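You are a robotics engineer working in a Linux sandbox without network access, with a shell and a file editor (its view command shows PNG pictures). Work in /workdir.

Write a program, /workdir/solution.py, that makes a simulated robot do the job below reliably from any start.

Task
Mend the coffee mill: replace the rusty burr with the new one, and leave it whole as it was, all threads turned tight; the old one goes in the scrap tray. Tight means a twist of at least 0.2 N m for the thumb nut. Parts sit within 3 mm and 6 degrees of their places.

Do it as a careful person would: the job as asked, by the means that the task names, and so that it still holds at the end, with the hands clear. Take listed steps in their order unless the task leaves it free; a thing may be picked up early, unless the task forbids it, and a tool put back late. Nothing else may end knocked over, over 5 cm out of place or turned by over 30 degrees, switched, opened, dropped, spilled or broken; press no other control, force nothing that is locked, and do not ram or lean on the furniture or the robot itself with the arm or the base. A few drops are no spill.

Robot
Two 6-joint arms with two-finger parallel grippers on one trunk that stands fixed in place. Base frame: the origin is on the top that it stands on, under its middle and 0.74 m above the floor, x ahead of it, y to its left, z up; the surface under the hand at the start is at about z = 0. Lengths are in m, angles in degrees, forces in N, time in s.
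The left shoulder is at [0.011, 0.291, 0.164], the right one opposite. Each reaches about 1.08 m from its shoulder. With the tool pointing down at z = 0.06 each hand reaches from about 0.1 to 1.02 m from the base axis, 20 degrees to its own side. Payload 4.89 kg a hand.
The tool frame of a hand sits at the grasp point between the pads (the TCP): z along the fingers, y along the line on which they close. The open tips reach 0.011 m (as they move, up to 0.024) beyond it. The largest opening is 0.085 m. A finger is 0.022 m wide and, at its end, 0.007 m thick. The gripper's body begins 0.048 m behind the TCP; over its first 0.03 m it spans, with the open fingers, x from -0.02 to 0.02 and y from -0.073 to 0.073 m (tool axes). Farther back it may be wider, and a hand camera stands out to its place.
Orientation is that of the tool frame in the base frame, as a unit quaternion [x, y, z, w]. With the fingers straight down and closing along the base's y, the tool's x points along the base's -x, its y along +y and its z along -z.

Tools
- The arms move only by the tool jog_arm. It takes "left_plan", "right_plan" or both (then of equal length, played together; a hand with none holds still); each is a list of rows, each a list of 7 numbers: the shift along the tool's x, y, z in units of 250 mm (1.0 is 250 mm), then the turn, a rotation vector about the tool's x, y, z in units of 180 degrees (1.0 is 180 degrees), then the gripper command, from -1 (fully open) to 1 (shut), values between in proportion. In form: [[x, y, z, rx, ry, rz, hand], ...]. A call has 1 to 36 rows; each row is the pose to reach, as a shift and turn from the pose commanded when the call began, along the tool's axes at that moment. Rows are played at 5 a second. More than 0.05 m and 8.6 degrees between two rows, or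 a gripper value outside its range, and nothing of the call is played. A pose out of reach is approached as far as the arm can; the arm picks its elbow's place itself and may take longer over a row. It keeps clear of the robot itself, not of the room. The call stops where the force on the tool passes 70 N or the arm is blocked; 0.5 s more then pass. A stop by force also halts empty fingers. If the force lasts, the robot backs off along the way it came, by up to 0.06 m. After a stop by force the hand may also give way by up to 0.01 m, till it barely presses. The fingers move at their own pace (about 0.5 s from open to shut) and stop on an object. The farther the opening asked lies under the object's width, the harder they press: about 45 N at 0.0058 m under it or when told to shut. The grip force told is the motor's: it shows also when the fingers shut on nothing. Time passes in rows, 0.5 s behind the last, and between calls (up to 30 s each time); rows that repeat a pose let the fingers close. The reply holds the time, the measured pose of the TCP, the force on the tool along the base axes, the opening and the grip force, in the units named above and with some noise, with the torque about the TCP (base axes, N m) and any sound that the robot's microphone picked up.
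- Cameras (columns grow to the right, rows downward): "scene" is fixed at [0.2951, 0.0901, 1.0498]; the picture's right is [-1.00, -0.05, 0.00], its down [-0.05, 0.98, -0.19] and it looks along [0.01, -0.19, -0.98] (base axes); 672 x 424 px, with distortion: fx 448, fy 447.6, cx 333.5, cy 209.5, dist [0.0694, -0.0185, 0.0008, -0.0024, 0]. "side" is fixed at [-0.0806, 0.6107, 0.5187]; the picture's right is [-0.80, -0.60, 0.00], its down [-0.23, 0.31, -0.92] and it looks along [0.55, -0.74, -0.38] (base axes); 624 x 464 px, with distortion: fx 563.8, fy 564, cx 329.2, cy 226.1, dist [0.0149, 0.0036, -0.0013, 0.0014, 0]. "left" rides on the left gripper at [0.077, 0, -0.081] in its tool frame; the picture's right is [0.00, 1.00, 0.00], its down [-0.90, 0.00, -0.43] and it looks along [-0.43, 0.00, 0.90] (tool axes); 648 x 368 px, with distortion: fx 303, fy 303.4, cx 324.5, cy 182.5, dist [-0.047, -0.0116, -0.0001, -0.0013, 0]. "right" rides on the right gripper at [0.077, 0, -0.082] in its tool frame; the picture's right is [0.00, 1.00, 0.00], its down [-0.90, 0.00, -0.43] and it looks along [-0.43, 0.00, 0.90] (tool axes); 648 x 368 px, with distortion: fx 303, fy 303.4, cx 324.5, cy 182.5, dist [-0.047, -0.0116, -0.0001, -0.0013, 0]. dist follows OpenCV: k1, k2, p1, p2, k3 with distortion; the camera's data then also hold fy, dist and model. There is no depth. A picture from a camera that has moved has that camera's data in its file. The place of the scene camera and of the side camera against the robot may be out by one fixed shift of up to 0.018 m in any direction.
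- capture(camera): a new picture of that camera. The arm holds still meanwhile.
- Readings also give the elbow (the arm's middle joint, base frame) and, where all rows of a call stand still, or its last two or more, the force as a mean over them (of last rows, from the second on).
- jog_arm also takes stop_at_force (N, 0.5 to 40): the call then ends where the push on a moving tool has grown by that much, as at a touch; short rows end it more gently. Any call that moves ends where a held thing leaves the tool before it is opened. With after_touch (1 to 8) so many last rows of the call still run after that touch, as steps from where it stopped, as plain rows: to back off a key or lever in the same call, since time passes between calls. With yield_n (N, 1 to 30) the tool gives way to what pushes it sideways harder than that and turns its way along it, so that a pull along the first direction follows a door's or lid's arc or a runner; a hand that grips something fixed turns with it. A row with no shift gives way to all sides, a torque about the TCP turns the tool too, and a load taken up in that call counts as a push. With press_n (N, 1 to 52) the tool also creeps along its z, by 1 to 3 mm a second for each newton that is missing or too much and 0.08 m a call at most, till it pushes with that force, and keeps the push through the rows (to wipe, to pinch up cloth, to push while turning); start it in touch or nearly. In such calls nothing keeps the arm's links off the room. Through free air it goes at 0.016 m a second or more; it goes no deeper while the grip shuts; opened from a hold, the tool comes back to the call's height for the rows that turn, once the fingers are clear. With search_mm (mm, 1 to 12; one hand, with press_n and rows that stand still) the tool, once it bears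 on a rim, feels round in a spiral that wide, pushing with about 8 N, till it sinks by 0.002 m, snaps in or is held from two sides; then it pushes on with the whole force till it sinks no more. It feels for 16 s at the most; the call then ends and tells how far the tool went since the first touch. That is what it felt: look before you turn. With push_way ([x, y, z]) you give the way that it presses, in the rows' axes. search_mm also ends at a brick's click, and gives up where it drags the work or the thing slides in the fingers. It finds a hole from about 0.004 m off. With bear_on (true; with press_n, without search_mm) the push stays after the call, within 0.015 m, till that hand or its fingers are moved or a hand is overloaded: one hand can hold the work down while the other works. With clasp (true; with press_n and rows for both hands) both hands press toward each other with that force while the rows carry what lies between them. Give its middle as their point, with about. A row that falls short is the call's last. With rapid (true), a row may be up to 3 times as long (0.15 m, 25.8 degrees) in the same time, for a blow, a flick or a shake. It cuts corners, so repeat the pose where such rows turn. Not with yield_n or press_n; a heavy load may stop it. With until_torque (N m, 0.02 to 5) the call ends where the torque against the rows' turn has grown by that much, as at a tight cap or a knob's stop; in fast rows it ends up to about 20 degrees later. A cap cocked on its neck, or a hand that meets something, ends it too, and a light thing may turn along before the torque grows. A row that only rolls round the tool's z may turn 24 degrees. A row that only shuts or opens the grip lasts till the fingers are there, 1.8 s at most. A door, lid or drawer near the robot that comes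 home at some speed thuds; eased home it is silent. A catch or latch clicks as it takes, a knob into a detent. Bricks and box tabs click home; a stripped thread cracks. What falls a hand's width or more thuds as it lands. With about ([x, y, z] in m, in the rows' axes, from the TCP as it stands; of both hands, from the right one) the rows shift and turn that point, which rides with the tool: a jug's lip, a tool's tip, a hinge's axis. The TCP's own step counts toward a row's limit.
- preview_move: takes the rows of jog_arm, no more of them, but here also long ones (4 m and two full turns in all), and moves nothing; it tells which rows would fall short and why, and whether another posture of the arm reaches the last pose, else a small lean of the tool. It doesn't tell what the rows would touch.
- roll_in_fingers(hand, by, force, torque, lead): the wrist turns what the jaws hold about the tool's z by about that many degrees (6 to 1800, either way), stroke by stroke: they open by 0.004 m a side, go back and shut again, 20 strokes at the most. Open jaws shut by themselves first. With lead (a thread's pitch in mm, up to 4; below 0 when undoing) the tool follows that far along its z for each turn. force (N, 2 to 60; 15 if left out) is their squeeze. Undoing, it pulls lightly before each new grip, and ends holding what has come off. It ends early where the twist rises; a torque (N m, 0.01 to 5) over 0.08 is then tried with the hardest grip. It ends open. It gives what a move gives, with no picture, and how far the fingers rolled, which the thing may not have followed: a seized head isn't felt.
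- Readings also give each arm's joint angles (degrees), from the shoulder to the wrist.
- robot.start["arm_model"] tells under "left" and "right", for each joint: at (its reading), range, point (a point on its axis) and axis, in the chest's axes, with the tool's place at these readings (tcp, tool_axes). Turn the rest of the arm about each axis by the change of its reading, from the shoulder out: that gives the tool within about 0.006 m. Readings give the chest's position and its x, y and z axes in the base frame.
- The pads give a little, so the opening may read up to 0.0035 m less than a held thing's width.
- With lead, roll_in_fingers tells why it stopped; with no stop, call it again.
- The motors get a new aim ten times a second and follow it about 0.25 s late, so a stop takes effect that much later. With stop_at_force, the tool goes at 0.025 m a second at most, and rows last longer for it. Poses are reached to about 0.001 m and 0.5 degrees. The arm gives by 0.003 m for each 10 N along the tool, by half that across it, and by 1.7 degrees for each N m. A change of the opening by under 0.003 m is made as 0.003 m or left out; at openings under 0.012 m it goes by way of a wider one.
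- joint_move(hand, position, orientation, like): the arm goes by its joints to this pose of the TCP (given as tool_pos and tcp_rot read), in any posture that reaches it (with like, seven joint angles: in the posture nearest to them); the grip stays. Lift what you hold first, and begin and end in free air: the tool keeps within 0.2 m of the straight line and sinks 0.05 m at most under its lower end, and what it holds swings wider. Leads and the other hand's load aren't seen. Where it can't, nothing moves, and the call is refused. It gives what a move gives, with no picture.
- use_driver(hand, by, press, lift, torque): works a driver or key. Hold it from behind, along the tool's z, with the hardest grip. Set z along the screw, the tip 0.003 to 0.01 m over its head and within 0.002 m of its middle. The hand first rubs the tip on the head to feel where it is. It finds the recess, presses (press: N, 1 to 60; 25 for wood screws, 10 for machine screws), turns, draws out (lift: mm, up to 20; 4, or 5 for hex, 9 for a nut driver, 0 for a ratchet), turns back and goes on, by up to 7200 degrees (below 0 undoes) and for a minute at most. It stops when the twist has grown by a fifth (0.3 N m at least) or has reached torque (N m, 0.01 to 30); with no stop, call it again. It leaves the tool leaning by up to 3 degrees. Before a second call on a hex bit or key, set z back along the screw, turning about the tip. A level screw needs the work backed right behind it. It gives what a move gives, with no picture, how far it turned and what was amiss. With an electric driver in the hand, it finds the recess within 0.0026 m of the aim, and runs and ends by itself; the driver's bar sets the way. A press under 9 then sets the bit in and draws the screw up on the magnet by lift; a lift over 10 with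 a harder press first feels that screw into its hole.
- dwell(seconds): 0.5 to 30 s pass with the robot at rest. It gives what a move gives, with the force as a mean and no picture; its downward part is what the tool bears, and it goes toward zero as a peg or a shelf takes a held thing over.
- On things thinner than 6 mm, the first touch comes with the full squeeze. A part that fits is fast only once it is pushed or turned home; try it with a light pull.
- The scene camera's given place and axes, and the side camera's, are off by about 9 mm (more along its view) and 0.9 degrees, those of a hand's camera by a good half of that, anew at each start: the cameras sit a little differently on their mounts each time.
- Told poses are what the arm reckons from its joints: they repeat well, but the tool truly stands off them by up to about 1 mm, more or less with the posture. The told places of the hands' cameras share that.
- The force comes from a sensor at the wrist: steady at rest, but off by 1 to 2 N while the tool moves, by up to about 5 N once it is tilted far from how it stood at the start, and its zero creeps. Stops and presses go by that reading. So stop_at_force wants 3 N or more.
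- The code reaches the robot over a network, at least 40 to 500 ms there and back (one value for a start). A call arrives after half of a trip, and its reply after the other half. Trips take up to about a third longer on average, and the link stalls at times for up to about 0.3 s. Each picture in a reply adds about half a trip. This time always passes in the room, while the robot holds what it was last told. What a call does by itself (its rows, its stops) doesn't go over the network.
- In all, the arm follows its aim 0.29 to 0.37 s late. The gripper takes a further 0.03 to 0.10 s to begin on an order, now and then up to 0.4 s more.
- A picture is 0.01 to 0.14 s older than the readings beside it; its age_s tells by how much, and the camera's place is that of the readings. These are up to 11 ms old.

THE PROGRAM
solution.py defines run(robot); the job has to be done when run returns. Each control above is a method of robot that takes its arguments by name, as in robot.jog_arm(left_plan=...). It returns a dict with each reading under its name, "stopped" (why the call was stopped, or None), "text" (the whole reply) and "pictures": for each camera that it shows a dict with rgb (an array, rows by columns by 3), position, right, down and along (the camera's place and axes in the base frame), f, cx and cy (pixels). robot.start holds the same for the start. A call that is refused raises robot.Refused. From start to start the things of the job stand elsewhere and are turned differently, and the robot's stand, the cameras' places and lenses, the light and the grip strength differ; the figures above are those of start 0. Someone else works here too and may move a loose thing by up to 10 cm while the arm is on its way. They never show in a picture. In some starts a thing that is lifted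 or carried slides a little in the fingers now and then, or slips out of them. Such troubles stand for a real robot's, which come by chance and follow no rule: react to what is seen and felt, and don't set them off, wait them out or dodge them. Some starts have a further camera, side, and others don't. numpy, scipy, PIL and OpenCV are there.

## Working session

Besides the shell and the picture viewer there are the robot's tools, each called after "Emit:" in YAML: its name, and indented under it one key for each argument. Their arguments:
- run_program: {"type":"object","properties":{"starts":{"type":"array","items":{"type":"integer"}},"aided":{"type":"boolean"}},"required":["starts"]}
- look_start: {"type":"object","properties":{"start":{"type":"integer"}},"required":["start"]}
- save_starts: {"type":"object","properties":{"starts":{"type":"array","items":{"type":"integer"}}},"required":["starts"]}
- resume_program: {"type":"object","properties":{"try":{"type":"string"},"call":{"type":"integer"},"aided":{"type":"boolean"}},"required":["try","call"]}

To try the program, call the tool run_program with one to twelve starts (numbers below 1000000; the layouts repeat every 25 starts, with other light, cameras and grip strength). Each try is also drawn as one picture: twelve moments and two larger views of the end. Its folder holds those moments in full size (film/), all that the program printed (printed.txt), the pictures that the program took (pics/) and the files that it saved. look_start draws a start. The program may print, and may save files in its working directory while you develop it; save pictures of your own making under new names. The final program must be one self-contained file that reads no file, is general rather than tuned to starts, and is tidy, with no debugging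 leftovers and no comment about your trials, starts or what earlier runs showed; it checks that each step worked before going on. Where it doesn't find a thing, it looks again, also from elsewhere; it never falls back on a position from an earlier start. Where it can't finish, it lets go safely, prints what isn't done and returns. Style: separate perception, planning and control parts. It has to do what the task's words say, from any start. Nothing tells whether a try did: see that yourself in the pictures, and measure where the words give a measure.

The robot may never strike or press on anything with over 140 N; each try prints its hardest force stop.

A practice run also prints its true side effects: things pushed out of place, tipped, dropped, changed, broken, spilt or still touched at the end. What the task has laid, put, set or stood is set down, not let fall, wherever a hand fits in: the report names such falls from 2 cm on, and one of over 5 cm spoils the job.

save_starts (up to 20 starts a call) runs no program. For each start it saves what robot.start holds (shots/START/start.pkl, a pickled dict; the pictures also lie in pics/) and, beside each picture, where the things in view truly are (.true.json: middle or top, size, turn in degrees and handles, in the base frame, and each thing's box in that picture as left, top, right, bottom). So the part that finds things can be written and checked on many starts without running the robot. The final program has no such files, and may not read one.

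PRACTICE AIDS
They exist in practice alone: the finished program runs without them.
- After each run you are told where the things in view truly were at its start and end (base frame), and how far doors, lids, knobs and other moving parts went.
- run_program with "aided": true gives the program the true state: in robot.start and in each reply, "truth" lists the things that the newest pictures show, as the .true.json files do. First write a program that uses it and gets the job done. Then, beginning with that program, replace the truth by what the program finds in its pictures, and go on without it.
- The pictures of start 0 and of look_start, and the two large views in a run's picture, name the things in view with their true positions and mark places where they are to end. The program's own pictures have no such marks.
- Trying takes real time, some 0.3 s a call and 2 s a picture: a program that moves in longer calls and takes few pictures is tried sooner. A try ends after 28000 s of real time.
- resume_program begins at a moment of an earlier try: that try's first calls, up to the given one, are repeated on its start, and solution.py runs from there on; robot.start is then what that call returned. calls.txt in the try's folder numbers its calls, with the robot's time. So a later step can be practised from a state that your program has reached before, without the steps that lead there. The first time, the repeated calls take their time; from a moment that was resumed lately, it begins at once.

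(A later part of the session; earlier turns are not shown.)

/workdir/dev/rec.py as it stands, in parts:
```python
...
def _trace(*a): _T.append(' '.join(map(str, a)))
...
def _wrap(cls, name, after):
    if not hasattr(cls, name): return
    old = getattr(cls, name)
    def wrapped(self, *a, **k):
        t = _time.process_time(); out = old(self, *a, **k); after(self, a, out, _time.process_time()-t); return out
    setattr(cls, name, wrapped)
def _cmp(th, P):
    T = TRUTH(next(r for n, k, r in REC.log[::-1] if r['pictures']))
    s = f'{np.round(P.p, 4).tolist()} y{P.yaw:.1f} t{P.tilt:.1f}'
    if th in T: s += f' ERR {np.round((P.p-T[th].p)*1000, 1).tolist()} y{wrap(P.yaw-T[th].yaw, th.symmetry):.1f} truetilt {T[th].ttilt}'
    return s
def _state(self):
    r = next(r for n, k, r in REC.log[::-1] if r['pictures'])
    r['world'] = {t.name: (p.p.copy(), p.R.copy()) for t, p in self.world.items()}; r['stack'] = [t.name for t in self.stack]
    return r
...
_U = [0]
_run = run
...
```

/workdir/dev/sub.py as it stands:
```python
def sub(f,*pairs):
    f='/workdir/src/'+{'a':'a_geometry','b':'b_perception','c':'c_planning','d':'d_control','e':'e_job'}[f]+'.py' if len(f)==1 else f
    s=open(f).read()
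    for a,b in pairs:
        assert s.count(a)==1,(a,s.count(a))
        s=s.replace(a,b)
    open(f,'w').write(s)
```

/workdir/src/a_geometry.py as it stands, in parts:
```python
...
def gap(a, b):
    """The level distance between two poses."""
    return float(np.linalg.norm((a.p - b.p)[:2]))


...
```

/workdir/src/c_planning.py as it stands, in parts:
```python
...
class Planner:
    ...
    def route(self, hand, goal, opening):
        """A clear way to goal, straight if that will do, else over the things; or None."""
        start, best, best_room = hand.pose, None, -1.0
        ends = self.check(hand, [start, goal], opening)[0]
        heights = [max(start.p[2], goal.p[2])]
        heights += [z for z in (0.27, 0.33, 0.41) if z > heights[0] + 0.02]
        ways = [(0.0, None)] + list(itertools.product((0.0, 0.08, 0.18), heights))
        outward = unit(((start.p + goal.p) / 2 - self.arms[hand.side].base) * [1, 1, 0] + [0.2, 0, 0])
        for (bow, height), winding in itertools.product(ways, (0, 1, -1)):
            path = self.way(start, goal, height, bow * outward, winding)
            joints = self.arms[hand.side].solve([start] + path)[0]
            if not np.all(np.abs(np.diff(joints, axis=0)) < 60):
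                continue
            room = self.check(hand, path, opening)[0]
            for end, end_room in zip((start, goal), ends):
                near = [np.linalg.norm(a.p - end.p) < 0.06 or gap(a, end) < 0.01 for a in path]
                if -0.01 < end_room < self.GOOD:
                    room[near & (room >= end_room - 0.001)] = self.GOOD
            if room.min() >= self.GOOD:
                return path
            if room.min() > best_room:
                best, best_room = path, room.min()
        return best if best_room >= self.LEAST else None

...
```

```bash
cd /workdir && head -c 29000 src/e_job.py
```

```text
# ======================================================================================
# The job
# ======================================================================================

SURVEY = (Pose((0.36, 0.15, 0.40), tool_axes(0, 12)), Pose((0.29, -0.20, 0.38), tool_axes(0, 15)))
SEARCH_POINTS = ((0.30, -0.10), (0.25, -0.35), (0.25, 0.20), (0.48, -0.35), (0.50, 0.10),
                 (0.10, -0.10), (0.40, 0.42))
# The tool's yaw, lean, height and set-back for the views that calibrate the camera.
MILL_VIEWS = ((40, 0, 0.26, 0.02), (-20, 20, 0.30, -0.03), (-80, 0, 0.24, 0), (-140, 0, 0.25, 0.02))


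class Worker:
    """Finding, taking and setting down things. Each skill looks first and checks its result."""

    TRIES = 8
    HOVER = Planner.HOVER

    def __init__(self, robot):
        self.observer = Observer()
        self.world, self.stack = self.observer.world, self.observer.stack
        self.hand, self.idle_hand = Hand(robot, "left"), Hand(robot, "right")
        self.planner = Planner(robot.start, self.world, [self.hand, self.idle_hand])
        self.view = None
        self.missing = None

    def attempt(self, step, *arguments):
        """Do a step; after a setback find out how things stand and do it again."""
        for tries_left in reversed(range(self.TRIES)):
            try:
                self.take_stock()
                return step(*arguments)
            except Setback as setback:
                if not tries_left:
                    raise
                print(f"Trying again: {setback}.")

    def take_stock(self):
        """Find the thing that was dropped or was not where it should have been."""
        hand = self.hand
        if hand.dropped:
            thing, hand.dropped = hand.dropped, None
            self.missing = thing
            self.world[thing] = standing(*(hand.pose @ hand.hold).p[:2])
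            hand.set_opening(hand.grip.opening)
            self.rise()
            if gap(self.world[thing], self.world[BOX]) < 0.03:
                views = list(self.look_round(BOX, self.world[BOX].p + thing.seat * UP, (0.26, 0.3)))
                if views and self.observer.find_on_shaft(views, thing):
                    self.missing = None
        if self.missing:
            self.rise()
            self.hunt(self.missing)
            self.missing = None

    def lose(self, thing, what_happened):
        self.missing = thing
        raise Setback(f"the {thing.name} {what_happened}")

    # ---- moving and looking ----------------------------------------------------------

    def go_to_best(self, poses, opening, merits=None):
        """Go to the best of the poses; give its index."""
        hand = self.hand
        if merits is None:
            merits = self.planner.rate(hand, poses, opening)
        index, path = self.planner.choose(hand, poses, merits, opening)
        if hand.follow(path, None if hand.load else opening):
            raise Setback("the arm was stopped on its way")
        return index

    def rise(self):
        """Go straight up until the hand and its load are clear of everything."""
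        hand = self.hand
        poses = [hand.pose.raised(height) for height in np.arange(0, 0.16, 0.01)]
        room = self.planner.check(hand, poses, hand.opening)[0]
        clear = int(np.argmax(np.minimum(room, 0.015)))
        if clear:
            hand.slide(poses[clear], force=15)

    def look_round(self, thing, point, heights):
        """Views of a point from up to three sides."""
        hand, eyes = self.hand, []
        for _ in range(3):
            poses, merits = self.planner.viewpoints(hand, point, heights, eyes,
                                                    self.observer.company(thing))
            try:
                self.go_to_best(poses, hand.opening if hand.load else MAX_OPENING, merits)
            except NoWay:
                return
            self.view = hand.look()
            eyes.append(self.view.camera.p)
            self.observer.refresh(self.view, but=self.observer.company(thing))
            yield self.view

    def hunt(self, thing):
        """Look for a thing from several sides, first where it was last seen, then all over."""
        lead = self.observer.company(thing)[0]
        far, near = (0.36,), (0.14, 0.22, 0.3, 0.36)

        def shows(point, heights):
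            views = self.look_round(thing, np.array([*point[:2], 0.02]), heights)
            if lead not in GRIPS:
                return any(self.observer.find([view], thing) for view in views)
            views = list(views)
            return len(views) > 1 and self.observer.find_fallen(views, thing)

        places = [(point, far) for point in SEARCH_POINTS]
        if lead in self.world:
            places.insert(0, (self.world[lead].p, near if lead in GRIPS else far))
        for point, heights in places:
            if shows(point, heights):
                seen_closely = heights is near and gap(self.world[lead], Pose(point)) < 0.05
                if lead not in GRIPS or seen_closely or shows(self.world[lead].p, near):
                    return
        raise Trouble(f"the {thing.name} is nowhere to be seen")

    def spot(self, thing, least=Observer.LIKELY):
        """Take a picture from where the hand is; tell whether it shows the thing."""
        self.view = self.hand.look()
        self.observer.refresh(self.view, but=self.observer.company(thing))
        return self.observer.find([self.view], thing, least)

    def confirm(self, thing, tolerance):
        """See that a thing is still within tolerance of where it was, and measure it anew."""
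        before = self.world[thing]
        if not self.spot(thing):
            self.lose(thing, "did not show where it was expected")
        now = self.world[thing]
        if gap(before, now) > tolerance or abs(wrap(before.yaw - now.yaw)) > 15:
            self.rise()
            raise Setback(f"the {thing.name} has moved")

    # ---- taking and setting down -----------------------------------------------------

    def stands_on_table(self, thing):
        return thing in self.world and self.world[thing].tilt < 1 and self.world[thing].p[2] < 0.01

    def grip_pose(self, thing, grip):
        return (level(self.world[thing]) if thing in self.stack else self.world[thing]) @ grip.tool

    def way_out(self, thing, grip):
        """The shift that takes the open fingers off a part."""
        if thing in self.stack:
            return UP * {NUT: 0.045, CRANK: 0.045, COVER: 0.06}.get(thing, 0.125)
        return self.HOVER * (UP if grip in GRIPS[thing] else -self.grip_pose(thing, grip).R[:, 2])

    def reach_round(self, thing, grips, merits=None):
        """Bring the open fingers round a part; give the grip that was chosen."""
        hand = self.hand
        upright = thing in self.stack or self.stands_on_table(thing)
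        if merits is None:
            merits = self.planner.rate_grips(hand, thing, level(self.world[thing]), grips)
        hovers = [self.grip_pose(thing, g).shifted(self.way_out(thing, g)) for g in grips]
        grip = grips[self.go_to_best(hovers, grips[0].opening, merits)]
        if upright:
            self.confirm(thing, 0.012)
        goal = self.grip_pose(thing, grip)
        hover = goal.shifted(self.way_out(thing, grip))
        if gap(hover, hand.pose) > 0.002 or not thing.is_round:
            hand.slide(hover)
        if hand.slide(goal, 0.005, force=6, rest=2) and hand.pose.p[2] > goal.p[2] + 0.0015:
            hand.slide(hover, 0.01)
            self.lose(thing, "could not be reached: the fingers met something")
        if upright:
            self.confirm(thing, 0.005)
            miss = self.grip_pose(thing, grip).p - self.view.tool.p
            if np.linalg.norm(miss) > 0.001:
                hand.slide(hand.pose.shifted(0.8 * miss))
        return grip

    def pick(self, thing, grips, merits=None):
        hand = self.hand
        grip = self.reach_round(thing, grips, merits)
        hand.set_opening(0.0)
        if abs(hand.opening - grip.width) > 0.0025:
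            hand.set_opening(grip.opening)
            hand.slide(hand.pose.shifted(self.way_out(thing, grip)), 0.005, force=15)
            self.lose(thing, "did not sit between the fingers as it should")
        self.take_up(thing, grip)

    def take_up(self, thing, grip):
        """Lift the gripped part clear of where it was."""
        hand = self.hand
        away = (self.way_out(thing, grip) + self.HOVER * UP) / 2
        pose = self.grip_pose(thing, grip) @ grip.tool.inverse()
        del self.world[thing]
        hand.load, hand.grip, hand.hold = thing, grip, hand.measured.inverse() @ pose
        hand.hold.p[1] = grip.tool.inverse().p[1]
        if thing in self.stack:
            self.stack.remove(thing)
            self.lift_off_shaft()
        else:
            hand.slide(hand.pose.shifted(away), 0.015)

    def lift_off_shaft(self):
        hand = self.hand
        for _ in range(5):
            rest = SHAFT_TOP + 0.004 - (hand.pose @ hand.hold).p[2]
            if rest <= 0 or not hand.slide(hand.pose.raised(rest), 0.005, force=10):
                hand.slide(hand.pose.raised(0.018), 0.015)
                return
        raise Trouble(f"the {hand.load.name} sticks on the shaft")

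    def measure_load(self):
        """Note it if the last picture shows that the held part has slid in the fingers."""
        hand = self.hand
        hold, corners = self.observer.find_load(self.view), hand.load.corners
        if hold and np.linalg.norm(hold.apply(corners) - hand.hold.apply(corners), axis=1).mean() > 0.002:
            hand.hold = hold

    def carry_over(self, places, merits, lift=HOVER):
        """Bring the load to lift above the best of the places; give that place."""
        hovers = [place.raised(lift) @ self.hand.hold.inverse() for place in places]
        return places[self.go_to_best(hovers, self.hand.opening, merits)]

    def carry_to(self, target, touching, lift=HOVER):
        """Bring the load to lift above the target, a round one turned as suits the arm."""
        hand = self.hand
        turns = range(0, 360, 15) if hand.load.is_round else (0,)
        places = [target @ standing(0, 0, yaw) for yaw in turns]
        poses = [place @ hand.hold.inverse() for place in places]
        merits = self.planner.rate(hand, poses, hand.grip.opening, touching, lift)
        if hand.load in (HOPPER, COVER):
            merits[1:] *= 0.5
        return self.carry_over(places, merits, lift)

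    def let_go(self, place):
        hand = self.hand
        self.world[hand.load], hand.load = place, None
        hand.set_opening(hand.grip.opening)

    def lower_to(self, place):
        """Lower the load on to a level surface."""
        hand = self.hand
        self.measure_load()
        goal = place @ hand.hold.inverse()
        hand.slide(goal.raised(0.03))
        for _ in range(3):
            before = hand.pose.p[2]
            hand.slide(goal.raised(-0.003), 0.004, force=7 if hand.load is HOPPER else 4)
            if hand.pose.p[2] < goal.p[2] + 0.003 or hand.pose.p[2] > before - 0.002:
                break
        if hand.measured.p[2] > goal.p[2] + 0.01:
            hand.slide(goal.raised(self.HOVER))
            self.planner.bad_spots.append(place)
            raise Setback(f"the {hand.load.name} met something on its way down")

    def leave(self, place):
        """Let go of the load, draw back and see where it has come to rest."""
        hand, thing = self.hand, self.hand.load
        self.let_go(place)
        hand.slide(hand.pose.shifted(self.way_out(thing, hand.grip)), 0.015, rest=1)
        if not (self.stands_on_table(thing) and self.spot(thing)):
            self.missing = thing
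            self.take_stock()

    def park(self):
        """Set the load down on a free spot of the table."""
        hand = self.hand
        place = self.carry_over(*self.planner.parking(hand, hand.load, hand.grip))
        self.view = hand.look()
        self.observer.refresh(self.view)
        self.lower_to(place)
        self.leave(place)

    def take(self, thing, liking=1.0):
        """Pick a part up by a proper grip or, where none serves, by a makeshift one."""
        hand, merits = self.hand, np.zeros(1)
        if thing in self.stack or self.stands_on_table(thing):
            merits = liking * self.planner.rate_grips(hand, thing, level(self.world[thing]))
        if thing not in self.stack and merits.max() < 0.2:
            grip = self.planner.makeshift_grip(hand, thing)
            if grip:
                return self.pick(thing, [grip], np.ones(1))
        if not merits.any():
            raise NoWay(f"no grip reaches the {thing.name}")
        return self.pick(thing, GRIPS[thing], merits)

    def fetch(self, thing, liking=1.0):
        """Get a part into a proper grip, first standing it up within easy reach if need be."""
        for _ in range(self.TRIES):
            if not self.hand.load:
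                self.take(thing, liking)
            if self.hand.grip in GRIPS[thing]:
                return
            self.park()
        raise Trouble(f"the {thing.name} cannot be brought into a proper grip")

    def set_aside(self, thing):
        """Stand a part on a free spot of the table."""
        for _ in range(self.TRIES):
            if self.stands_on_table(thing):
                return
            if not self.hand.load:
                self.take(thing)
            self.park()
        raise Trouble(f"the {thing.name} cannot be stood on the table")

    def withdraw(self):
        """Set down whatever is held, and lift the open hand clear."""
        hand = self.hand
        if hand.load:
            with suppress(Trouble):
                self.rise()
                self.park()
        with suppress(Trouble):
            if hand.load:
                hand.slide(hand.pose.raised(-hand.pose.p[2]), 0.005, force=7)
                self.let_go(hand.pose @ hand.hold)
        hand.set_opening(max(hand.asked, min(hand.opening + 0.008, MAX_OPENING)))
        self.rise()
        with suppress(Trouble):
            self.go_to_best([hand.pose.raised(max(0.0, 0.34 - hand.pose.p[2]))], hand.asked)


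class Repair(Worker):
    """The steps of the repair. Each can be begun anew from wherever a setback has left it."""

    TIGHT = 0.36        # N m on the thumb nut, well over the 0.2 that is asked
    SWING = 166.0       # how far the wrist rolls each way
    CRANK_DRAG = 5.0    # about how far the nut takes the crank along as it comes down on it
    crank_yaw = 0.0     # which way the crank pointed at first, against the box

    def steps(self):
        return [("find the things", self.survey),
                ("take the thumb nut off", self.undo_nut),
                *[(f"take the {t.name} off", self.set_aside, t) for t in (CRANK, COVER, HOPPER)],
                ("put the rusty burr in the scrap tray", self.scrap_old_burr),
                *[(f"put the {t.name} on", self.put_on, t) for t in (NEW_BURR, HOPPER, COVER, CRANK)],
                ("turn the thumb nut tight", self.do_up_nut),
                ("look the work over", self.look_over)]

    # ---- looking the work over -------------------------------------------------------

    def survey(self):
        """Fold the right arm away, find the things and calibrate the left camera on the mill."""
        self.hand.follow(line(self.hand.pose, SURVEY[0]), MAX_OPENING)
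        views = [self.hand.look()]
        if self.idle_hand.follow(self.planner.arms["right"].fold(self.idle_hand.pose)):
            raise Setback("the right arm did not fold away")
        self.go_to_best(SURVEY[1:], MAX_OPENING)
        views.append(self.hand.look())
        if not any(self.observer.find([view], BOX) for view in reversed(views)):
            self.missing = BOX
        views += self.attempt(self.calibrate)
        for view in views:
            view.mount = self.hand.mount
        for thing in (LEAFLET, TRAY, NEW_BURR):
            if not self.observer.find(views, thing):
                self.attempt(self.hunt, thing)

    def calibrate(self):
        views, sightings = [], []
        for yaw, lean, height, back in MILL_VIEWS:
            R = tool_axes(yaw, lean)
            self.go_to_best([Pose(self.world[BOX].p + height * UP - back * R[:, 0], R)], MAX_OPENING)
            views.append(self.hand.look())
            sightings.append(self.observer.sight_mill(views[-1]))
            if not sightings[-1]:
                self.lose(BOX, "did not show where it was expected")
        mount = self.observer.calibrate(views, sightings)
        if not mount:
            self.lose(BOX, "does not stand alike in all views")
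        self.hand.mount = mount
        self.crank_yaw = self.world[CRANK].yaw - self.world[BOX].yaw
        return views

    def look_over(self):
        self.hunt(TRAY)
        self.scrap_old_burr()

    # ---- the parts on the shaft ------------------------------------------------------

    def home(self, thing):
        """The pose in which a part goes on to the mill."""
        yaw = self.crank_yaw + self.CRANK_DRAG if thing is CRANK else 0.0
        return self.world[BOX] @ standing(0, 0, yaw, thing.seat)

    def old_burr_is_scrapped(self):
        if OLD_BURR not in self.world:
            return False
        in_tray = self.world[TRAY].inverse() @ self.world[OLD_BURR]
        return np.all(np.abs(in_tray.apply(OLD_BURR.corners.mean(axis=0))) < (0.048, 0.038, 0.028))

    def scrap_old_burr(self):
        if self.old_burr_is_scrapped():
            return
        self.fetch(OLD_BURR)
        turned = self.carry_to(self.world[TRAY].raised(TRAY_FLOOR), [TRAY]).R
        self.confirm(TRAY, 0.012)
        place = Pose(self.world[TRAY].p + TRAY_FLOOR * UP, turned)
        self.lower_to(place)
        self.leave(place)
        if not self.observer.find([self.view], TRAY):
            self.lose(TRAY, "did not show where it was expected")
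        if not self.old_burr_is_scrapped():
            raise Setback("the rusty burr is not in the tray")

    def bring_over_shaft(self, thing):
        """Hold a part true over the shaft; give the tool's pose that would seat it."""
        hand = self.hand
        fits = self.planner.rate_grips(hand, thing, self.home(thing))
        self.fetch(thing, {CRANK: fits, NEW_BURR: 1.0}.get(thing, 0.6 + 0.4 * fits))
        before = self.home(thing)
        place = self.carry_to(before, self.observer.company(BOX), SHAFT_TOP + 0.022 - thing.seat)
        if thing is not HOPPER:
            self.confirm(BOX, 0.012)
        elif self.spot(BOX, Observer.SURE) and gap(before, self.home(thing)) > 0.012:
            raise Setback("the mill box has moved")
        self.measure_load()
        return self.home(thing) @ before.inverse() @ place @ hand.hold.inverse()

    def work_down(self, height):
        """Lower the load, feeling for its way where it catches; tell whether it rests at height."""
        hand, in_vain = self.hand, 0
        for _ in range(12):
            before = hand.pose.p[2]
            hand.slide(hand.pose.raised(height - 0.005 - before), 0.004,
                       force=7 if hand.load is HOPPER else 5)
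            caught = hand.pose.p[2]
            if caught < height + 0.0025 or in_vain == 2:
                break
            if caught > before - 0.008:
                hand.feel_for_hole()
                in_vain += hand.pose.p[2] > caught - 0.002
        return abs(hand.measured.p[2] - height) < 0.0035

    def put_on(self, thing):
        """Slide a part down the shaft on to its seat."""
        hand = self.hand
        if thing in self.stack:
            return
        seated = self.bring_over_shaft(thing)
        entry = seated.raised(SHAFT_TOP - thing.seat)
        hand.slide(entry.raised(0.006), 0.01, rest=2)
        if not self.work_down(seated.p[2]):
            self.lift_off_shaft()
            self.park()
            self.lose(BOX, f"did not take the {thing.name} down to its seat")
        self.let_go(self.home(thing))
        self.stack.append(thing)
        hand.slide(hand.pose.raised(0.02), 0.005, force=10)
        hand.slide(hand.pose.raised(entry.p[2] + 0.025 - hand.pose.p[2]), rest=1)
        if not self.spot(thing):
            self.lose(thing, "did not show on the mill")

    def crank_error(self):
        return wrap(self.world[CRANK].yaw - self.world[BOX].yaw - self.crank_yaw)

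    def turn_crank(self, to):
        """Lead the loose crank round by its knob to so many degrees from where it was at first."""
        hand = self.hand
        grip = self.reach_round(CRANK, KNOB_GRIPS)
        hand.set_opening(grip.width)
        angle = float(np.clip(to - self.crank_error(), -24, 24))
        shaft = standing(*self.world[BOX].p[:2])
        hand.follow([shaft @ standing(0, 0, part) @ shaft.inverse() @ hand.pose
                     for part in np.linspace(0, angle, 9)[1:]], stop_at_force=10)
        self.world.update(moved({CRANK: self.world[CRANK]}, 0, 0, 0, angle))
        hand.set_opening(grip.opening)
        hand.slide(hand.pose.raised(0.05), rest=1)
        self.confirm(CRANK, 0.012)

    # ---- the thumb nut ---------------------------------------------------------------

    def on_nut(self, height):
        """The TCP's place for the nut at this height."""
        return self.world[BOX].p + GRIPS[NUT][0].tool.p + height * UP

    def stroke(self, angle, **options):
        """Roll the open hand back, then turn the nut by angle; anticlockwise undoes it."""
        hand, height = self.hand, self.world[NUT].p[2]
        hand.roll(hand.wrist_roll + angle / 2, 0.038, self.on_nut(height))
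        begin = hand.wrist_roll
        hand.roll(begin - angle / 2, 0.024, self.on_nut(height + angle / 360 * THREAD_PITCH), **options)
        if hand.opening < 0.025:
            hand.set_opening(0.046)
            self.lose(NUT, "was not between the fingers")
        felt = 0.7 * (hand.measured.p - self.on_nut(height))
        self.world.update(moved({t: self.world[t] for t in self.observer.company(BOX)}, *felt[:2]))
        height += (hand.wrist_roll - begin) / 360 * THREAD_PITCH
        self.world[NUT] = self.world[BOX].raised(np.clip(height, NUT.seat, NUT.seat + THREAD_LENGTH))
        return height - NUT.seat

    def nut_is_free(self):
        """Pull lightly on the gripped nut; tell whether it comes along."""
        hand = self.hand
        before, low = hand.pose, hand.measured.p[2]
        if not hand.slide(before.raised(0.005), 0.0015, force=8) and hand.measured.p[2] > low + 0.0035:
            return True
        hand.slide(before)
        return False

    def undo_nut(self):
        hand = self.hand
        if NUT in self.stack:
            grip = self.reach_round(NUT, GRIPS[NUT])
            for _ in range(14):
                if self.stroke(2 * self.SWING) > THREAD_LENGTH + 0.0003:
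                    hand.set_opening(0.0)
                    if self.nut_is_free():
                        break
            else:
                raise Trouble("the thumb nut does not come off")
            self.world[NUT] = hand.measured @ grip.tool.inverse()
            self.take_up(NUT, grip)
        self.set_aside(NUT)

    def start_nut(self):
        """Set the nut on the shaft and turn it until the thread holds it."""
        hand = self.hand
        self.bring_over_shaft(NUT)
        hand.roll(hand.wrist_roll - self.SWING, hand.asked)
        first_thread = self.home(NUT).raised(THREAD_LENGTH)
        entry = hand.pose.shifted(first_thread.p - (hand.pose @ hand.hold).p)
        hand.slide(entry.raised(0.009), 0.01, rest=2)
        hand.slide(entry.raised(-0.003), 0.002, force=4)
        if hand.measured.p[2] > entry.p[2] + 0.0015:
            hand.feel_for_hole()
        axis = [float(v) for v in hand.hold.p * [1, 1, 0]]
        hand.roll(2 * self.SWING, hand.asked, press_n=4, until_torque=0.15, about=axis)
        if self.nut_is_free():
            self.lift_off_shaft()
            self.park()
            self.lose(BOX, "did not take the thumb nut on its thread")
        self.let_go(first_thread.raised(-THREAD_PITCH))
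        self.stack.append(NUT)

    def run_nut_down(self):
        """Turn the nut with a light grip; tell whether it has come to bear on the crank."""
        for _ in range(12):
            if self.stroke(-2 * self.SWING, until_torque=0.12) < 0.001 and self.hand.reading["stopped"]:
                return True
        return False

    def tighten_nut(self):
        """Turn the nut in small steps with the hardest grip; tell whether it has become tight."""
        hand = self.hand
        hand.roll(min(hand.wrist_roll, 0), 0.038, self.on_nut(NUT.seat))
        hand.stand_still()
        zero = hand.twist
        hand.set_opening(0.0)
        for _ in range(30):
            hand.roll(4, 0.0)
            if hand.twist - zero > self.TIGHT:
                return True
        return False

    def leave_nut(self):
        self.hand.set_opening(0.046)
        self.hand.slide(self.hand.pose.raised(0.05), rest=1)

    def do_up_nut(self):
        """Screw the nut on and tighten it, with the crank pointing as it did at first."""
        if NUT in self.stack:
            if abs(self.crank_error()) > 3:
                self.reach_round(NUT, GRIPS[NUT])
                self.stroke(120)
                self.leave_nut()
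                self.turn_crank(0.7)
            self.reach_round(NUT, GRIPS[NUT])
        else:
            for _ in range(10):
                if not self.hand.load and abs(self.crank_error() - self.CRANK_DRAG) > 4:
                    self.turn_crank(self.CRANK_DRAG)
            self.start_nut()
        if not self.run_nut_down():
            self.leave_nut()
            self.undo_nut()
            raise Setback("the thumb nut did not run down its thread")
        tight = self.tighten_nut()
        self.leave_nut()
        self.confirm(CRANK, 0.012)
        if not tight:
            raise Setback("the thumb nut did not get tight")
        if abs(self.crank_error()) > 3:
            raise Setback("the crank has turned with the nut")


def run(robot):
    repair = Repair(robot)
    steps = repair.steps()
    try:
        while steps:
            repair.attempt(*steps[0][1:])
            steps.pop(0)
        print("The mill is mended.")
    except (Trouble, robot.Refused) as trouble:
        print(f"Stopped: {trouble}. Not done: {'; '.join(step[0] for step in steps)}.")
    with suppress(robot.Refused):
        repair.withdraw()
```

```bash
cd /workdir && cat dev/rec.py dev/base.py dev/ev.py dev/tr.sh dev/sub.py dev/build.sh; ls runs | tail -20; nproc; free -g
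```

```text
import pickle as _pickle, time as _time
_T = []
def _trace(*a): _T.append(' '.join(map(str, a)))
_print = print
class _Recorder:
    def __init__(self, robot):
        self._robot, self.start, self.Refused = robot, robot.start, robot.Refused
        self.log = [('start', {}, robot.start)]
    def __getattr__(self, name):
        def call(**kw):
            import sys
            f = sys._getframe(1); chain = []
            while f: chain.append(f.f_code.co_name); f = f.f_back
            chain = [c for c in chain[::-1] if c not in ('attempt', 'jog', 'follow', 'picture', 'look', 'run', '<module>', '_run_code', '_run_module_as_main', 'wrapped')]
            r = getattr(self._robot, name)(**kw)
            self.log.append((name, kw, dict(r, chain=chain)))
            if name == 'jog_arm':
                h = 'left' if 'left_plan' in kw else 'right'
                ex = [l[:110] for l in r['text'].split('\n') if not l.startswith(('left_', 'right_', 'chest', 'time', 'left joints', 'right joints', 'head pan'))]
                _trace(len(self.log)-1, '/'.join(chain), 't', r['time'], h[0], r[h+'_tool_pos'], 'F', r[h+'_wrist_force'], 'Tz', r[h+'_ft_torque'][2], 'w', r[h+'_gripper_width'], 'g', r[h+'_grasp_force'], 'q6', r[h+'_joint angles'][-1], *ex)
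            else: _trace(len(self.log)-1, '/'.join(chain), name)
            return r
        return call
def _wrap(cls, name, after):
    if not hasattr(cls, name): return
    old = getattr(cls, name)
    def wrapped(self, *a, **k):
        t = _time.process_time(); out = old(self, *a, **k); after(self, a, out, _time.process_time()-t); return out
    setattr(cls, name, wrapped)
def _cmp(th, P):
    T = TRUTH(next(r for n, k, r in REC.log[::-1] if r['pictures']))
    s = f'{np.round(P.p, 4).tolist()} y{P.yaw:.1f} t{P.tilt:.1f}'
    if th in T: s += f' ERR {np.round((P.p-T[th].p)*1000, 1).tolist()} y{wrap(P.yaw-T[th].yaw, th.symmetry):.1f} truetilt {T[th].ttilt}'
    return s
def _state(self):
    r = next(r for n, k, r in REC.log[::-1] if r['pictures'])
    r['world'] = {t.name: (p.p.copy(), p.R.copy()) for t, p in self.world.items()}; r['stack'] = [t.name for t in self.stack]
    return r
def _f(self, a, out, dt):
    th = self.company(a[1])[0]; r = _state(self); v = a[0][-1]
    r['mount'] = (v.mount.p, v.mount.R); r['load'] = {t.name: (p.p, p.R) for t, p in v.load.items()}
    _trace('      find', a[1].name, out, f'u{_U[0]:.2f}', _cmp(th, self.world[th]) if th in self.world else '', f'{dt:.1f}s'); _U[0] = 0
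def _fl(self, a, out, dt):
    v = a[0]; (th, P), = v.load.items(); r = _state(self); r['mount'] = (v.mount.p, v.mount.R); r['load'] = {th.name: (P.p, P.R)}
    if out:
        Q = v.tool @ out; d = P.inverse() @ Q
        _trace('      load', th.name, f'u{_U[0]:.2f} slip', np.round(v.tool.R.T @ (Q.p-P.p)*1000, 1).tolist(), np.round(v.tool.R.T @ P.R @ rotation_vector(d.R), 1).tolist(), _cmp(th, Q))
    else: _trace('      load', th.name, f'u{_U[0]:.2f} NONE', _cmp(th, P))
    _U[0] = 0
_U = [0]
_run = run
def run(robot):
    global print, fit_edges
    rec = _Recorder(robot)
    globals()['REC'] = rec
    def print(*a): _print(f'[{len(rec.log)-1}]', *a); _trace('>>>>>', *a)
    _fe = fit_edges
    def fit_edges(*a, **k):
        f = _fe(*a, **k); _U[0] = max(_U[0], f.support()); return f
    _wrap(Observer, 'find', _f); _wrap(Observer, 'find_load', _fl)
    _wrap(Observer, 'find_crank_on_shaft', lambda s, a, out, dt: (_state(s), _trace('      crank', out, f'u{_U[0]:.2f}', _cmp(CRANK, s.world[CRANK]), f'{dt:.1f}s'), _U.__setitem__(0, 0)))
    try: _run(rec)
    finally:
        open('trace.txt', 'w').write('\n'.join(_T)+'\n')
        log = []
        for n, kw, r in rec.log:
            r = dict(r); r['pictures'] = {c: dict(p, rgb=cv2.imencode('.png', p['rgb'])[1].tobytes()) for c, p in r['pictures'].items()}
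            log.append((n, kw, r))
        for i in range(0, len(log), 40): _pickle.dump(log[i:i+40], open(f'log{i//40:02d}.pkl', 'wb'))
def TRUTH(r):
    names = {'coffee mill box': BOX, 'new burr': NEW_BURR, 'rusty burr': OLD_BURR, 'mill hopper': HOPPER, 'hopper cover': COVER, 'mill crank': CRANK, 'thumb nut': NUT, 'scrap tray': TRAY, 'leaflet': LEAFLET}
    W = {}
    for t in r.get('truth', []):
        th = names.get(t['name'])
        if th is None: continue
        if 'centre' not in t: W.setdefault(th, standing(*t['top'][:2], t['yaw'])).ttilt = 0; continue
        P = standing(*t['centre'][:2], t['yaw'] + (90 if th is LEAFLET else 0), t['centre'][2] - t['size'][2]/2)
        if th is CRANK: P = P @ Pose((-0.042, 0, 0))
        P.ttilt = t['tilt']; W[th] = P
    return W
import pickle, json, glob, time, sys, os
_names=[n for n in ('a_geometry','b_perception','c_planning','d_control','e_job') if os.path.exists(f'/workdir/src/{n}.py')]
for _n in _names: exec(compile(open(f'/workdir/src/{_n}.py').read(),f'/workdir/src/{_n}.py','exec'))
if 'run' not in globals():
    def run(r): pass
exec(open('/workdir/dev/rec.py').read())
np.set_printoptions(linewidth=200,suppress=True,precision=4)
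def load(d):
    log=sum([pickle.load(open(f,'rb')) for f in sorted(glob.glob(f'/workdir/runs/{d}/log*.pkl'))],[])
    for n,kw,r in log:
        for c,p in r['pictures'].items(): p['rgb']=cv2.imdecode(np.frombuffer(p['rgb'],np.uint8),1)
    return log
def toolpose(r,side='left'): return Pose(r[side+'_tool_pos'],Rotation.from_quat(r[side+'_tcp_rot']).as_matrix())
def views_of(log,side='left'):
    st=log[0][2]; told=toolpose(st,side).inverse()@camera_pose(st['pictures'][side]); out=[]; W={}
    for i,(n,kw,r) in enumerate(log):
        if side+'_gripper_width' in r: op=float(np.clip(r[side+'_gripper_width'],0,0.085))
        W={**W,**TRUTH(r)}
        if side in r['pictures']:
            p=r['pictures'][side]; v=View(p,camera_pose(p)@told.inverse(),told,op); v.truth=W; v.now=TRUTH(r); v.call=i; out.append(v)
    return out
def overlay(v,poses,scene={},s=3,crop=True,pad=15,fingers=False,size=None):
    im=v.picture['rgb']; P=[];C=[]
    for t in poses:
        o=Outline(v,t,{**scene,**poses})
        if len(o.points):
            px,n=o.trace(poses[t]); e,_,sure=o.match(poses[t],1.5); P.append(px); C.append(sure*(np.linalg.norm(e-px,axis=1)<1.3))
    if fingers:
        for so in v.fingers.solids:
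            px=v.project(v.tool.apply(so.outline(v.mount.p)[0])); P.append(px); C.append(np.zeros(len(px)))
    P=np.vstack(P) if P else np.zeros((0,2)); C=np.concatenate(C) if C else []
    lo=np.array([0,0]); hi=np.array(im.shape[1::-1])
    if crop and len(P): lo=np.maximum(P.min(0)-pad,0).astype(int); hi=np.minimum(P.max(0)+pad,hi).astype(int)
    if size: s=size/max(hi-lo)
    im=cv2.resize(im[lo[1]:hi[1],lo[0]:hi[0]],None,fx=s,fy=s,interpolation=cv2.INTER_CUBIC)
    for p,c in zip(P,C): cv2.circle(im,tuple(np.round(((p-lo+0.5)*s-0.5)*16).astype(int).tolist()),18,(0,255,0) if c>0.5 else (255,0,255),-1,cv2.LINE_AA,4)
    return im[::-1,::-1].copy()
def sheet(ims,c=3,f='/tmp/m.png',labels=None):
    w=max(i.shape[1] for i in ims);h=max(i.shape[0] for i in ims); W=np.zeros((h*((len(ims)+c-1)//c),w*c,3),np.uint8)
    for k,i in enumerate(ims):
        W[k//c*h:k//c*h+i.shape[0],k%c*w:k%c*w+i.shape[1]]=i
        if labels: cv2.putText(W,str(labels[k]),(k%c*w+3,k//c*h+14),0,0.5,(0,255,255),1,cv2.LINE_AA)
    cv2.imwrite(f,W[...,::-1])
def regress(samples,reach=3):
    """samples: (view, poses, scene). Prints radius/height corrections per ring."""
    from collections import defaultdict
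    G=defaultdict(list)
    for v,poses,scene in samples:
        for t in poses:
            o=Outline(v,t,{**scene,**poses})
            if not len(o.points): continue
            px,n=o.trace(poses[t]); e,_,sure=o.match(poses[t],reach); r=((e-px)*n).sum(1)
            for p,tg,q,nn,rr,su in zip(o.points,o.tangents,px,n,r,sure):
                if su<0.9: continue
                c=np.array([KNOB_X,0,0]) if t is CRANK and p[0]>0.06 and p[2]>0.0051 else np.zeros(3)
                d=(p-c)*[1,1,0]
                if abs(tg[2])<1e-6:
                    rad=np.cross(tg,UP); rad*=np.sign(rad@d); key=(t.name,'ring',round(float(p[2]),4),round(float(rad@d),4),bool(c.any()))
                else: rad=unit(d); key=(t.name,'side',round(float(p[2])/0.006)*0.006,round(float(np.linalg.norm(d)),3),bool(c.any()))
                J=[((v.project(poses[t].apply(p+1e-3*a))-q)*nn).sum() for a in (rad,UP,np.array([1.,0,0])*c.any())]
                G[key].append(J+[rr])
    for k in sorted(G):
        A=np.array(G[k])
        if len(A)<25: continue
        w=np.ones(len(A))
        for _ in range(10):
            x=np.linalg.solve(A[:,:3].T*w@A[:,:3]+0.3*np.eye(3),A[:,:3].T@(w*A[:,3])); r=A[:,3]-A[:,:3]@x; w=1/(1+(r/0.6)**2)
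        print(k,len(A),'dr,dz,dx mm',np.round(x,2),'mad px %.2f'%np.median(np.abs(r)))
def fileview(f,opening=0.085,start=15):
    p=json.load(open(f[:-4]+'.json')); p['rgb']=cv2.imread(f)[...,::-1].copy(); side='left' if 'left' in f else 'right'
    st=pickle.load(open(f'/workdir/shots/{start}/start.pkl','rb')); told=toolpose(st,side).inverse()@camera_pose(st['pictures'][side])
    return View(p,camera_pose(p)@told.inverse(),told,opening)
def start_truth(s): return TRUTH({'truth':sum([json.load(open(x))['things'] for x in glob.glob(f'/workdir/shots/{s}/pics/*.true.json')],[])})
BYNAME={t.name:t for t in (BOX,NEW_BURR,OLD_BURR,HOPPER,COVER,CRANK,NUT,TRAY,LEAFLET)}
def views_full(log):
    """Views with the run's calibrated mount, world, stack and load."""
    vs=views_of(log); mounts=[r['mount'] for n,k,r in log if 'mount' in r]; M=Pose(*mounts[-1]); W={};S=[]
    for v in vs:
        r=log[v.call][2]; v.mount=M
        if 'world' in r: W={BYNAME[n]:Pose(*p) for n,p in r['world'].items() if n in BYNAME}; S=[BYNAME[n] for n in r['stack']]
        v.world=W; v.stack=S; v.load={BYNAME[n]:Pose(*p) for n,p in r.get('load',{}).items()}; v.chain='/'.join(r.get('chain',[]))
    return {v.call:v for v in vs}
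exec(open('/workdir/dev/base.py').read())
def rawload(d): return sum([pickle.load(open(f,'rb')) for f in sorted(glob.glob(f'/workdir/runs/{d}/log*.pkl'))],[])
def events(d):
    log=rawload(d); last={}; held=None; out=[]
    for i,(n,kw,r) in enumerate(log):
        if 'left_tool_pos' in r: tool=toolpose(r); w=r['left_gripper_width']; g=r['left_grasp_force']
        ch='/'.join(c for c in r.get('chain',[])[-3:])
        extra=[l[:140] for l in r.get('text','').split('\n') if any(k in l for k in ('sound','thud','left the','leaves','heard','crack','blocked'))]
        if extra and i: out.append(f'  {i} {ch} TEXT {extra} w{w}')
        for t in r.get('truth',[]):
            if 'centre' not in t: continue
            c=np.array(t['centre']); nm=t['name']; loc=tool.inverse().apply(c); inh=g>20 and w>0.002 and np.linalg.norm(loc)<0.075
            cur=(c,t['tilt'],t['yaw'],loc,inh,i,tool)
            if nm in last:
                c0,t0,y0,l0,h0,i0,tl0=last[nm]; mv=np.linalg.norm(c-c0); dl=loc-l0
                if h0 and inh and (mv>0.0025 or abs(t['tilt']-t0)>=3) and (np.linalg.norm(dl)>0.0022 or abs(t['tilt']-t0)>=3):
                    out.append(f'  {i} {ch} SLIDE {nm} {np.round(dl*1e3,0).tolist()} tilt {t0}->{t["tilt"]} w{w}')
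                elif h0 and not inh and mv>0.004: out.append(f'  {i} {ch} DROP {nm} from {c0.tolist()} to {c.tolist()} tilt {t["tilt"]} tool {np.round(tool.p,3).tolist()}')
                elif not h0 and (mv>0.006 or abs(t['tilt']-t0)>8): out.append(f'  {i0}..{i} {ch} MOVED {nm} {c0.tolist()} by {np.round((c-c0)*1e3).tolist()} yaw {wrap(t["yaw"]-y0):.0f} tilt {t["tilt"]}')
            last[nm]=cur
    return out
if __name__=='__main__':
    for d in sorted(os.listdir('/workdir/runs')):
        if any(d==a or (a.isdigit() and d.startswith(a)) for a in sys.argv[1:]):
            e=events(d)
            if e: print(d); print('\n'.join(e))
#!/bin/bash
# tr.sh run from to
awk -v a=$2 -v b=$3 '/^[0-9]/{n=$1} n>=a && n<=b' /workdir/runs/$1/trace.txt | grep -v " capture$" | grep -v "${4:-xxxx}" | sed -E 's/^([0-9]+) ([a-z_]+\/)*([a-z_]+\/[a-z_]+) t [0-9.]+/\1 \3/; s/stopped in row/STOP/; s/\(left hand\): the force on the tool changed.*//; s/ q6 [-0-9.]+//; s/the left tool went since the first touch/went/; s/ [0-9.]+s$//; s/      /  /' | cut -c1-170
def sub(f,*pairs):
    f='/workdir/src/'+{'a':'a_geometry','b':'b_perception','c':'c_planning','d':'d_control','e':'e_job'}[f]+'.py' if len(f)==1 else f
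    s=open(f).read()
    for a,b in pairs:
        assert s.count(a)==1,(a,s.count(a))
        s=s.replace(a,b)
    open(f,'w').write(s)
#!/bin/bash
cd /workdir
( for f in src/a_geometry.py src/b_perception.py src/c_planning.py src/d_control.py; do python3 -c "import sys;print(open('$f').read().strip('\n')+'\n\n')"; done; cat "$@" ) > solution.py
python3 -m py_compile solution.py && wc -l solution.py
010_start16
010_start4
010_start5
010_start6
010_start7
010_start8
010_start9
011_start2
012_start0
012_start1
012_start11
012_start13
012_start16
012_start17
012_start3
012_start4
012_start5
012_start6
012_start7
012_start8
2
               total        used        free      shared  buff/cache   available
Mem:               3           0           3           0           0           3
Swap:              0           0           0
```

```bash
cd /workdir && python3 - <<'E'
exec(open('dev/sub.py').read())
sub('c',("near = [np.linalg.norm(a.p - end.p) < 0.06 or gap(a, end) < 0.01 for a in path]\n                if -0.01 < end_room < self.GOOD:\n                    room[near & (room >= end_room - 0.001)] = self.GOOD",
 "near = [np.linalg.norm(a.p - end.p) < 0.06 or gap(a, end) < 0.01 for a in path]\n                if -0.01 < end_room < self.GOOD:\n                    room[np.array(near) & (room >= end_room - 0.001)] = self.GOOD"))
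sub('dev/rec.py',("    try: _run(rec)","""    _wrap(Observer, 'find_fallen', lambda s, a, out, dt: (_state(s), _trace('      fallen', a[1].name, out, f'u{_U[0]:.2f}', _cmp(a[1], s.world[a[1]]) if a[1] in s.world else '', f'{dt:.1f}s'), _U.__setitem__(0, 0)))
    _wrap(Observer, 'find_on_shaft', lambda s, a, out, dt: (_state(s), _trace('      onshaft', a[1].name, out, f'u{_U[0]:.2f}', f'{dt:.1f}s'), _U.__setitem__(0, 0)))
    try: _run(rec)"""))
E
dev/build.sh src/e_job.py dev/rec.py
```

```text
2014 solution.py
```

Emit:
run_program:
  starts: [0,5]
  aided: true

```text
start 0: the program ran to its end; ended at 208 s after 85 calls; force stops 0; side effects: none; picture: runs/013_start0/film.png
truly, at the start (base frame, m): coffee mill box middle [0.381, -0.091, 0.096], turned -53.0 degrees; new burr middle [0.244, -0.097, 0.014], turned -157.0 degrees; mill hopper middle [0.381, -0.091, 0.116], turned -53.0 degrees; hopper cover middle [0.381, -0.091, 0.152], turned -53.0 degrees; mill crank middle [0.406, -0.125, 0.186], turned -53.0 degrees; thumb nut middle [0.381, -0.091, 0.193], turned -53.0 degrees; scrap tray top [0.31, 0.18, 0.004], turned -90.0 degrees; leaflet middle [0.611, -0.25, 0.133], turned -97.0 degrees; scrap tray middle [0.31, 0.18, 0.011], turned -90.0 degrees
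truly, at the end (base frame, m): coffee mill box middle [0.381, -0.091, 0.096], turned -53.0 degrees; new burr middle [0.244, -0.097, 0.014], turned -157.0 degrees; mill hopper middle [0.382, -0.092, 0.116], turned -56.0 degrees; hopper cover middle [0.41, 0.06, 0.017], turned -70.0 degrees; mill crank middle [0.513, 0.12, 0.019], turned 0.0 degrees; thumb nut middle [0.5, 0.03, 0.011], turned 68.0 degrees; rusty burr middle [0.381, -0.091, 0.104], turned -53.0 degrees; scrap tray top [0.31, 0.18, 0.004], turned -90.0 degrees; leaflet middle [0.611, -0.25, 0.133], turned -97.0 degrees
[80] Stopped: the left arm has no clear way. Not done: take the hopper off; put the rusty burr in the scrap tray; put the new burr on; put the hopper on; put the cover on; put the crank on; turn the thumb nut tight; look the work over.

start 5: the program ran to its end; ended at 158 s after 72 calls; force stops 0; side effects: none; picture: runs/013_start5/film.png
truly, at the start (base frame, m): coffee mill box middle [0.377, -0.014, 0.096], turned -94.0 degrees; new burr middle [0.272, -0.3, 0.014], turned 130.0 degrees; mill hopper middle [0.377, -0.014, 0.116], turned -94.0 degrees; hopper cover middle [0.377, -0.014, 0.152], turned -94.0 degrees; mill crank middle [0.374, -0.056, 0.186], turned -94.0 degrees; thumb nut middle [0.377, -0.014, 0.193], turned -94.0 degrees; scrap tray top [0.31, 0.18, 0.004], turned -90.0 degrees; leaflet middle [0.661, -0.068, 0.133], turned -86.0 degrees
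truly, at the end (base frame, m): coffee mill box middle [0.377, -0.014, 0.096], turned -94.0 degrees; new burr middle [0.272, -0.3, 0.014], turned 130.0 degrees; mill hopper middle [0.377, -0.014, 0.116], turned -94.0 degrees; hopper cover middle [0.377, -0.014, 0.152], turned -94.0 degrees; mill crank middle [0.23, -0.161, 0.019], turned -90.0 degrees; thumb nut middle [0.23, -0.031, 0.011], turned -53.0 degrees; scrap tray top [0.31, 0.18, 0.004], turned -90.0 degrees; leaflet middle [0.661, -0.068, 0.133], turned -86.0 degrees; scrap tray middle [0.31, 0.18, 0.011], turned -90.0 degrees
[67] Stopped: the left arm has no clear way. Not done: take the cover off; take the hopper off; put the rusty burr in the scrap tray; put the new burr on; put the hopper on; put the cover on; put the crank on; turn the thumb nut tight; look the work over.
```

```bash
cd /workdir && dev/tr.sh 013_start5 55 72; echo; dev/tr.sh 013_start0 70 85
```

```text
55 lower_to/slide l [0.2304, -0.1174, 0.0538] F [0.0, 0.2, -0.3] Tz -0.02 w 0.026 g 43.1
56 lower_to/slide l [0.2303, -0.1184, 0.0253] F [0.6, 0.0, 0.6] Tz -0.01 w 0.026 g 42.8 STOP 9 
57 let_go/set_opening l [0.2304, -0.1184, 0.0252] F [0.3, 0.6, 1.1] Tz -0.01 w 0.0459 g 0.0
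58 leave/slide l [0.2299, -0.118, 0.0851] F [0.7, 0.1, 0.6] Tz -0.01 w 0.0459 g 0.2
  find thumb nut True u0.96 [0.2298, -0.0307, -0.0] y160.0 t0.0 ERR [-0.2, 0.3, -0.0] y-0.0 truetilt 0
  find crank True u0.69 [0.2296, -0.1202, 0.0] y-90.0 t0.0 ERR [-0.4, -1.2, -0.5] y0.0 truetilt 0
60 reach_round/go_to_best l [0.376, -0.0155, 0.2398] F [0.2, -0.5, 1.4] Tz 0.0 w 0.0459 g 0.1
  find thumb nut True u0.85 [0.2283, -0.0312, -0.0] y160.0 t0.0 ERR [-1.7, -0.2, -0.0] y-0.0 truetilt 0
  find cover True u0.87 [0.3761, -0.0144, 0.0] y-3.9 t0.0 ERR [-0.9, -0.4, 0.0] y0.1 truetilt 0
62 reach_round/slide l [0.3762, -0.0156, 0.1794] F [-0.1, -0.4, 1.1] Tz 0.01 w 0.0459 g 0.1
  find thumb nut True u0.80 [0.2283, -0.031, -0.0] y160.0 t0.0 ERR [-1.7, 0.0, -0.0] y0.0 truetilt 0
  find cover True u0.87 [0.3761, -0.0141, 0.0] y-3.9 t0.0 ERR [-0.9, -0.1, 0.0] y0.1 truetilt 0
64 reach_round/slide l [0.3773, -0.0134, 0.1795] F [0.1, 0.0, 1.1] Tz 0.0 w 0.0459 g 0.1
65 pick/set_opening l [0.3774, -0.0135, 0.1795] F [-0.3, 0.3, 0.8] Tz -0.01 w 0.0239 g 42.6
66 lift_off_shaft/slide l [0.3775, -0.0136, 0.2409] F [0.9, 0.4, -0.4] Tz -0.01 w 0.0239 g 43.4
67 lift_off_shaft/slide l [0.3772, -0.0134, 0.2592] F [0.0, 0.4, -0.4] Tz -0.01 w 0.0239 g 42.9
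>>>>> Stopped: the left arm has no clear way. Not done: take the cover off; take the hopper off; put the rusty burr in the scrap tray; put the new burr on; put the hopper
68 withdraw/slide l [0.3771, -0.0136, 0.1796] F [0.3, 0.3, 2.4] Tz 0.02 w 0.0239 g 42.8 STOP 18 
69 let_go/set_opening l [0.3771, -0.0136, 0.1795] F [0.4, 0.2, 1.6] Tz 0.0 w 0.044 g 0.0
70 withdraw/set_opening l [0.3771, -0.0136, 0.1795] F [0.7, 0.2, 1.5] Tz 0.0 w 0.0521 g 0.1
71 rise/slide l [0.3773, -0.0135, 0.1997] F [-0.2, -0.3, 0.6] Tz -0.01 w 0.0521 g 0.0
72 withdraw/go_to_best l [0.377, -0.0138, 0.3398] F [0.4, -0.2, 1.0] Tz 0.0 w 0.0521 g 0.2

70 let_go/set_opening l [0.4101, 0.0602, 0.0442] F [-0.2, 0.0, -0.2] Tz 0.01 w 0.0441 g 0.1
71 leave/slide l [0.4094, 0.0607, 0.1041] F [-0.2, -0.2, -0.2] Tz -0.03 w 0.0441 g 0.0
  find new burr True u0.70 [0.2433, -0.0962, -0.0] y0.0 t0.0 ERR [-0.7, 0.8, -0.0] y0.0 truetilt 0
  find crank True u0.74 [0.4709, 0.1206, 0.0] y-0.0 t0.0 ERR [-0.1, 0.6, -0.5] y-0.0 truetilt 0
  find cover True u0.99 [0.4099, 0.0602, -0.0] y20.0 t0.0 ERR [-0.1, 0.2, -0.5] y-0.0 truetilt 0
73 reach_round/go_to_best l [0.3885, -0.131, 0.2794] F [0.7, 0.2, 3.1] Tz -0.04 w 0.0152 g 0.1
  find scrap tray True u0.96 [0.3109, 0.1794, -0.0] y-90.2 t0.0 ERR [0.9, -0.6, -0.0] y-0.2 truetilt 0
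  find thumb nut True u0.85 [0.5004, 0.0301, -0.0] y-80.0 t0.0 ERR [0.4, 0.1, -0.0] y-0.0 truetilt 0
  find crank True u0.87 [0.4711, 0.1204, 0.0] y0.3 t0.0 ERR [0.1, 0.4, -0.5] y0.3 truetilt 0
  find cover True u1.00 [0.4106, 0.0607, -0.0] y20.0 t0.0 ERR [0.6, 0.7, -0.5] y-0.0 truetilt 0
  find hopper True u0.81 [0.3804, -0.0909, -0.0] y36.9 t0.0 ERR [-0.6, 0.1, -0.0] y-0.1 truetilt 0
75 reach_round/slide l [0.3886, -0.1313, 0.1543] F [0.7, -0.2, 3.0] Tz 0.0 w 0.0152 g 0.1
  find thumb nut True u1.00 [0.5, 0.0304, -0.0] y-80.0 t0.0 ERR [0.0, 0.4, -0.0] y-0.0 truetilt 0
  find crank True u0.81 [0.471, 0.121, 0.0] y0.2 t0.0 ERR [0.0, 1.0, -0.5] y0.2 truetilt 0
  find cover True u1.00 [0.4103, 0.0611, -0.0] y20.0 t0.0 ERR [0.3, 1.1, -0.5] y-0.0 truetilt 0
  find hopper True u0.88 [0.3802, -0.0906, -0.0] y37.0 t0.0 ERR [-0.8, 0.4, -0.0] y0.0 truetilt 0
77 reach_round/slide l [0.3898, -0.1323, 0.1545] F [0.2, -0.2, 3.1] Tz -0.01 w 0.0152 g 0.1
78 pick/set_opening l [0.3895, -0.1324, 0.155] F [-0.5, -0.4, 4.5] Tz 0.02 w 0.0044 g 42.2
79 lift_off_shaft/slide l [0.39, -0.1321, 0.2607] F [0.2, -0.4, -0.3] Tz -0.03 w 0.0044 g 41.9
80 lift_off_shaft/slide l [0.3893, -0.1323, 0.2788] F [0.6, -0.2, -0.6] Tz -0.04 w 0.0044 g 42.6
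>>>>> Stopped: the left arm has no clear way. Not done: take the hopper off; put the rusty burr in the scrap tray; put the new burr on; put the hopper on; put the cover o
81 withdraw/slide l [0.3892, -0.1331, 0.1551] F [-0.1, -0.2, -0.1] Tz 0.01 w 0.0044 g 41.9 STOP 27 
82 let_go/set_opening l [0.3893, -0.1319, 0.1553] F [0.6, -0.5, 3.0] Tz 0.02 w 0.0148 g 0.1
83 withdraw/set_opening l [0.3893, -0.1319, 0.1552] F [0.8, -0.5, 2.8] Tz 0.03 w 0.0228 g 0.1
84 rise/slide l [0.3891, -0.1321, 0.2147] F [0.4, -0.4, 2.5] Tz -0.01 w 0.0228 g 0.0
85 withdraw/go_to_best l [0.3892, -0.132, 0.3404] F [0.8, -0.6, 2.6] Tz 0.01 w 0.0228 g 0.1
```

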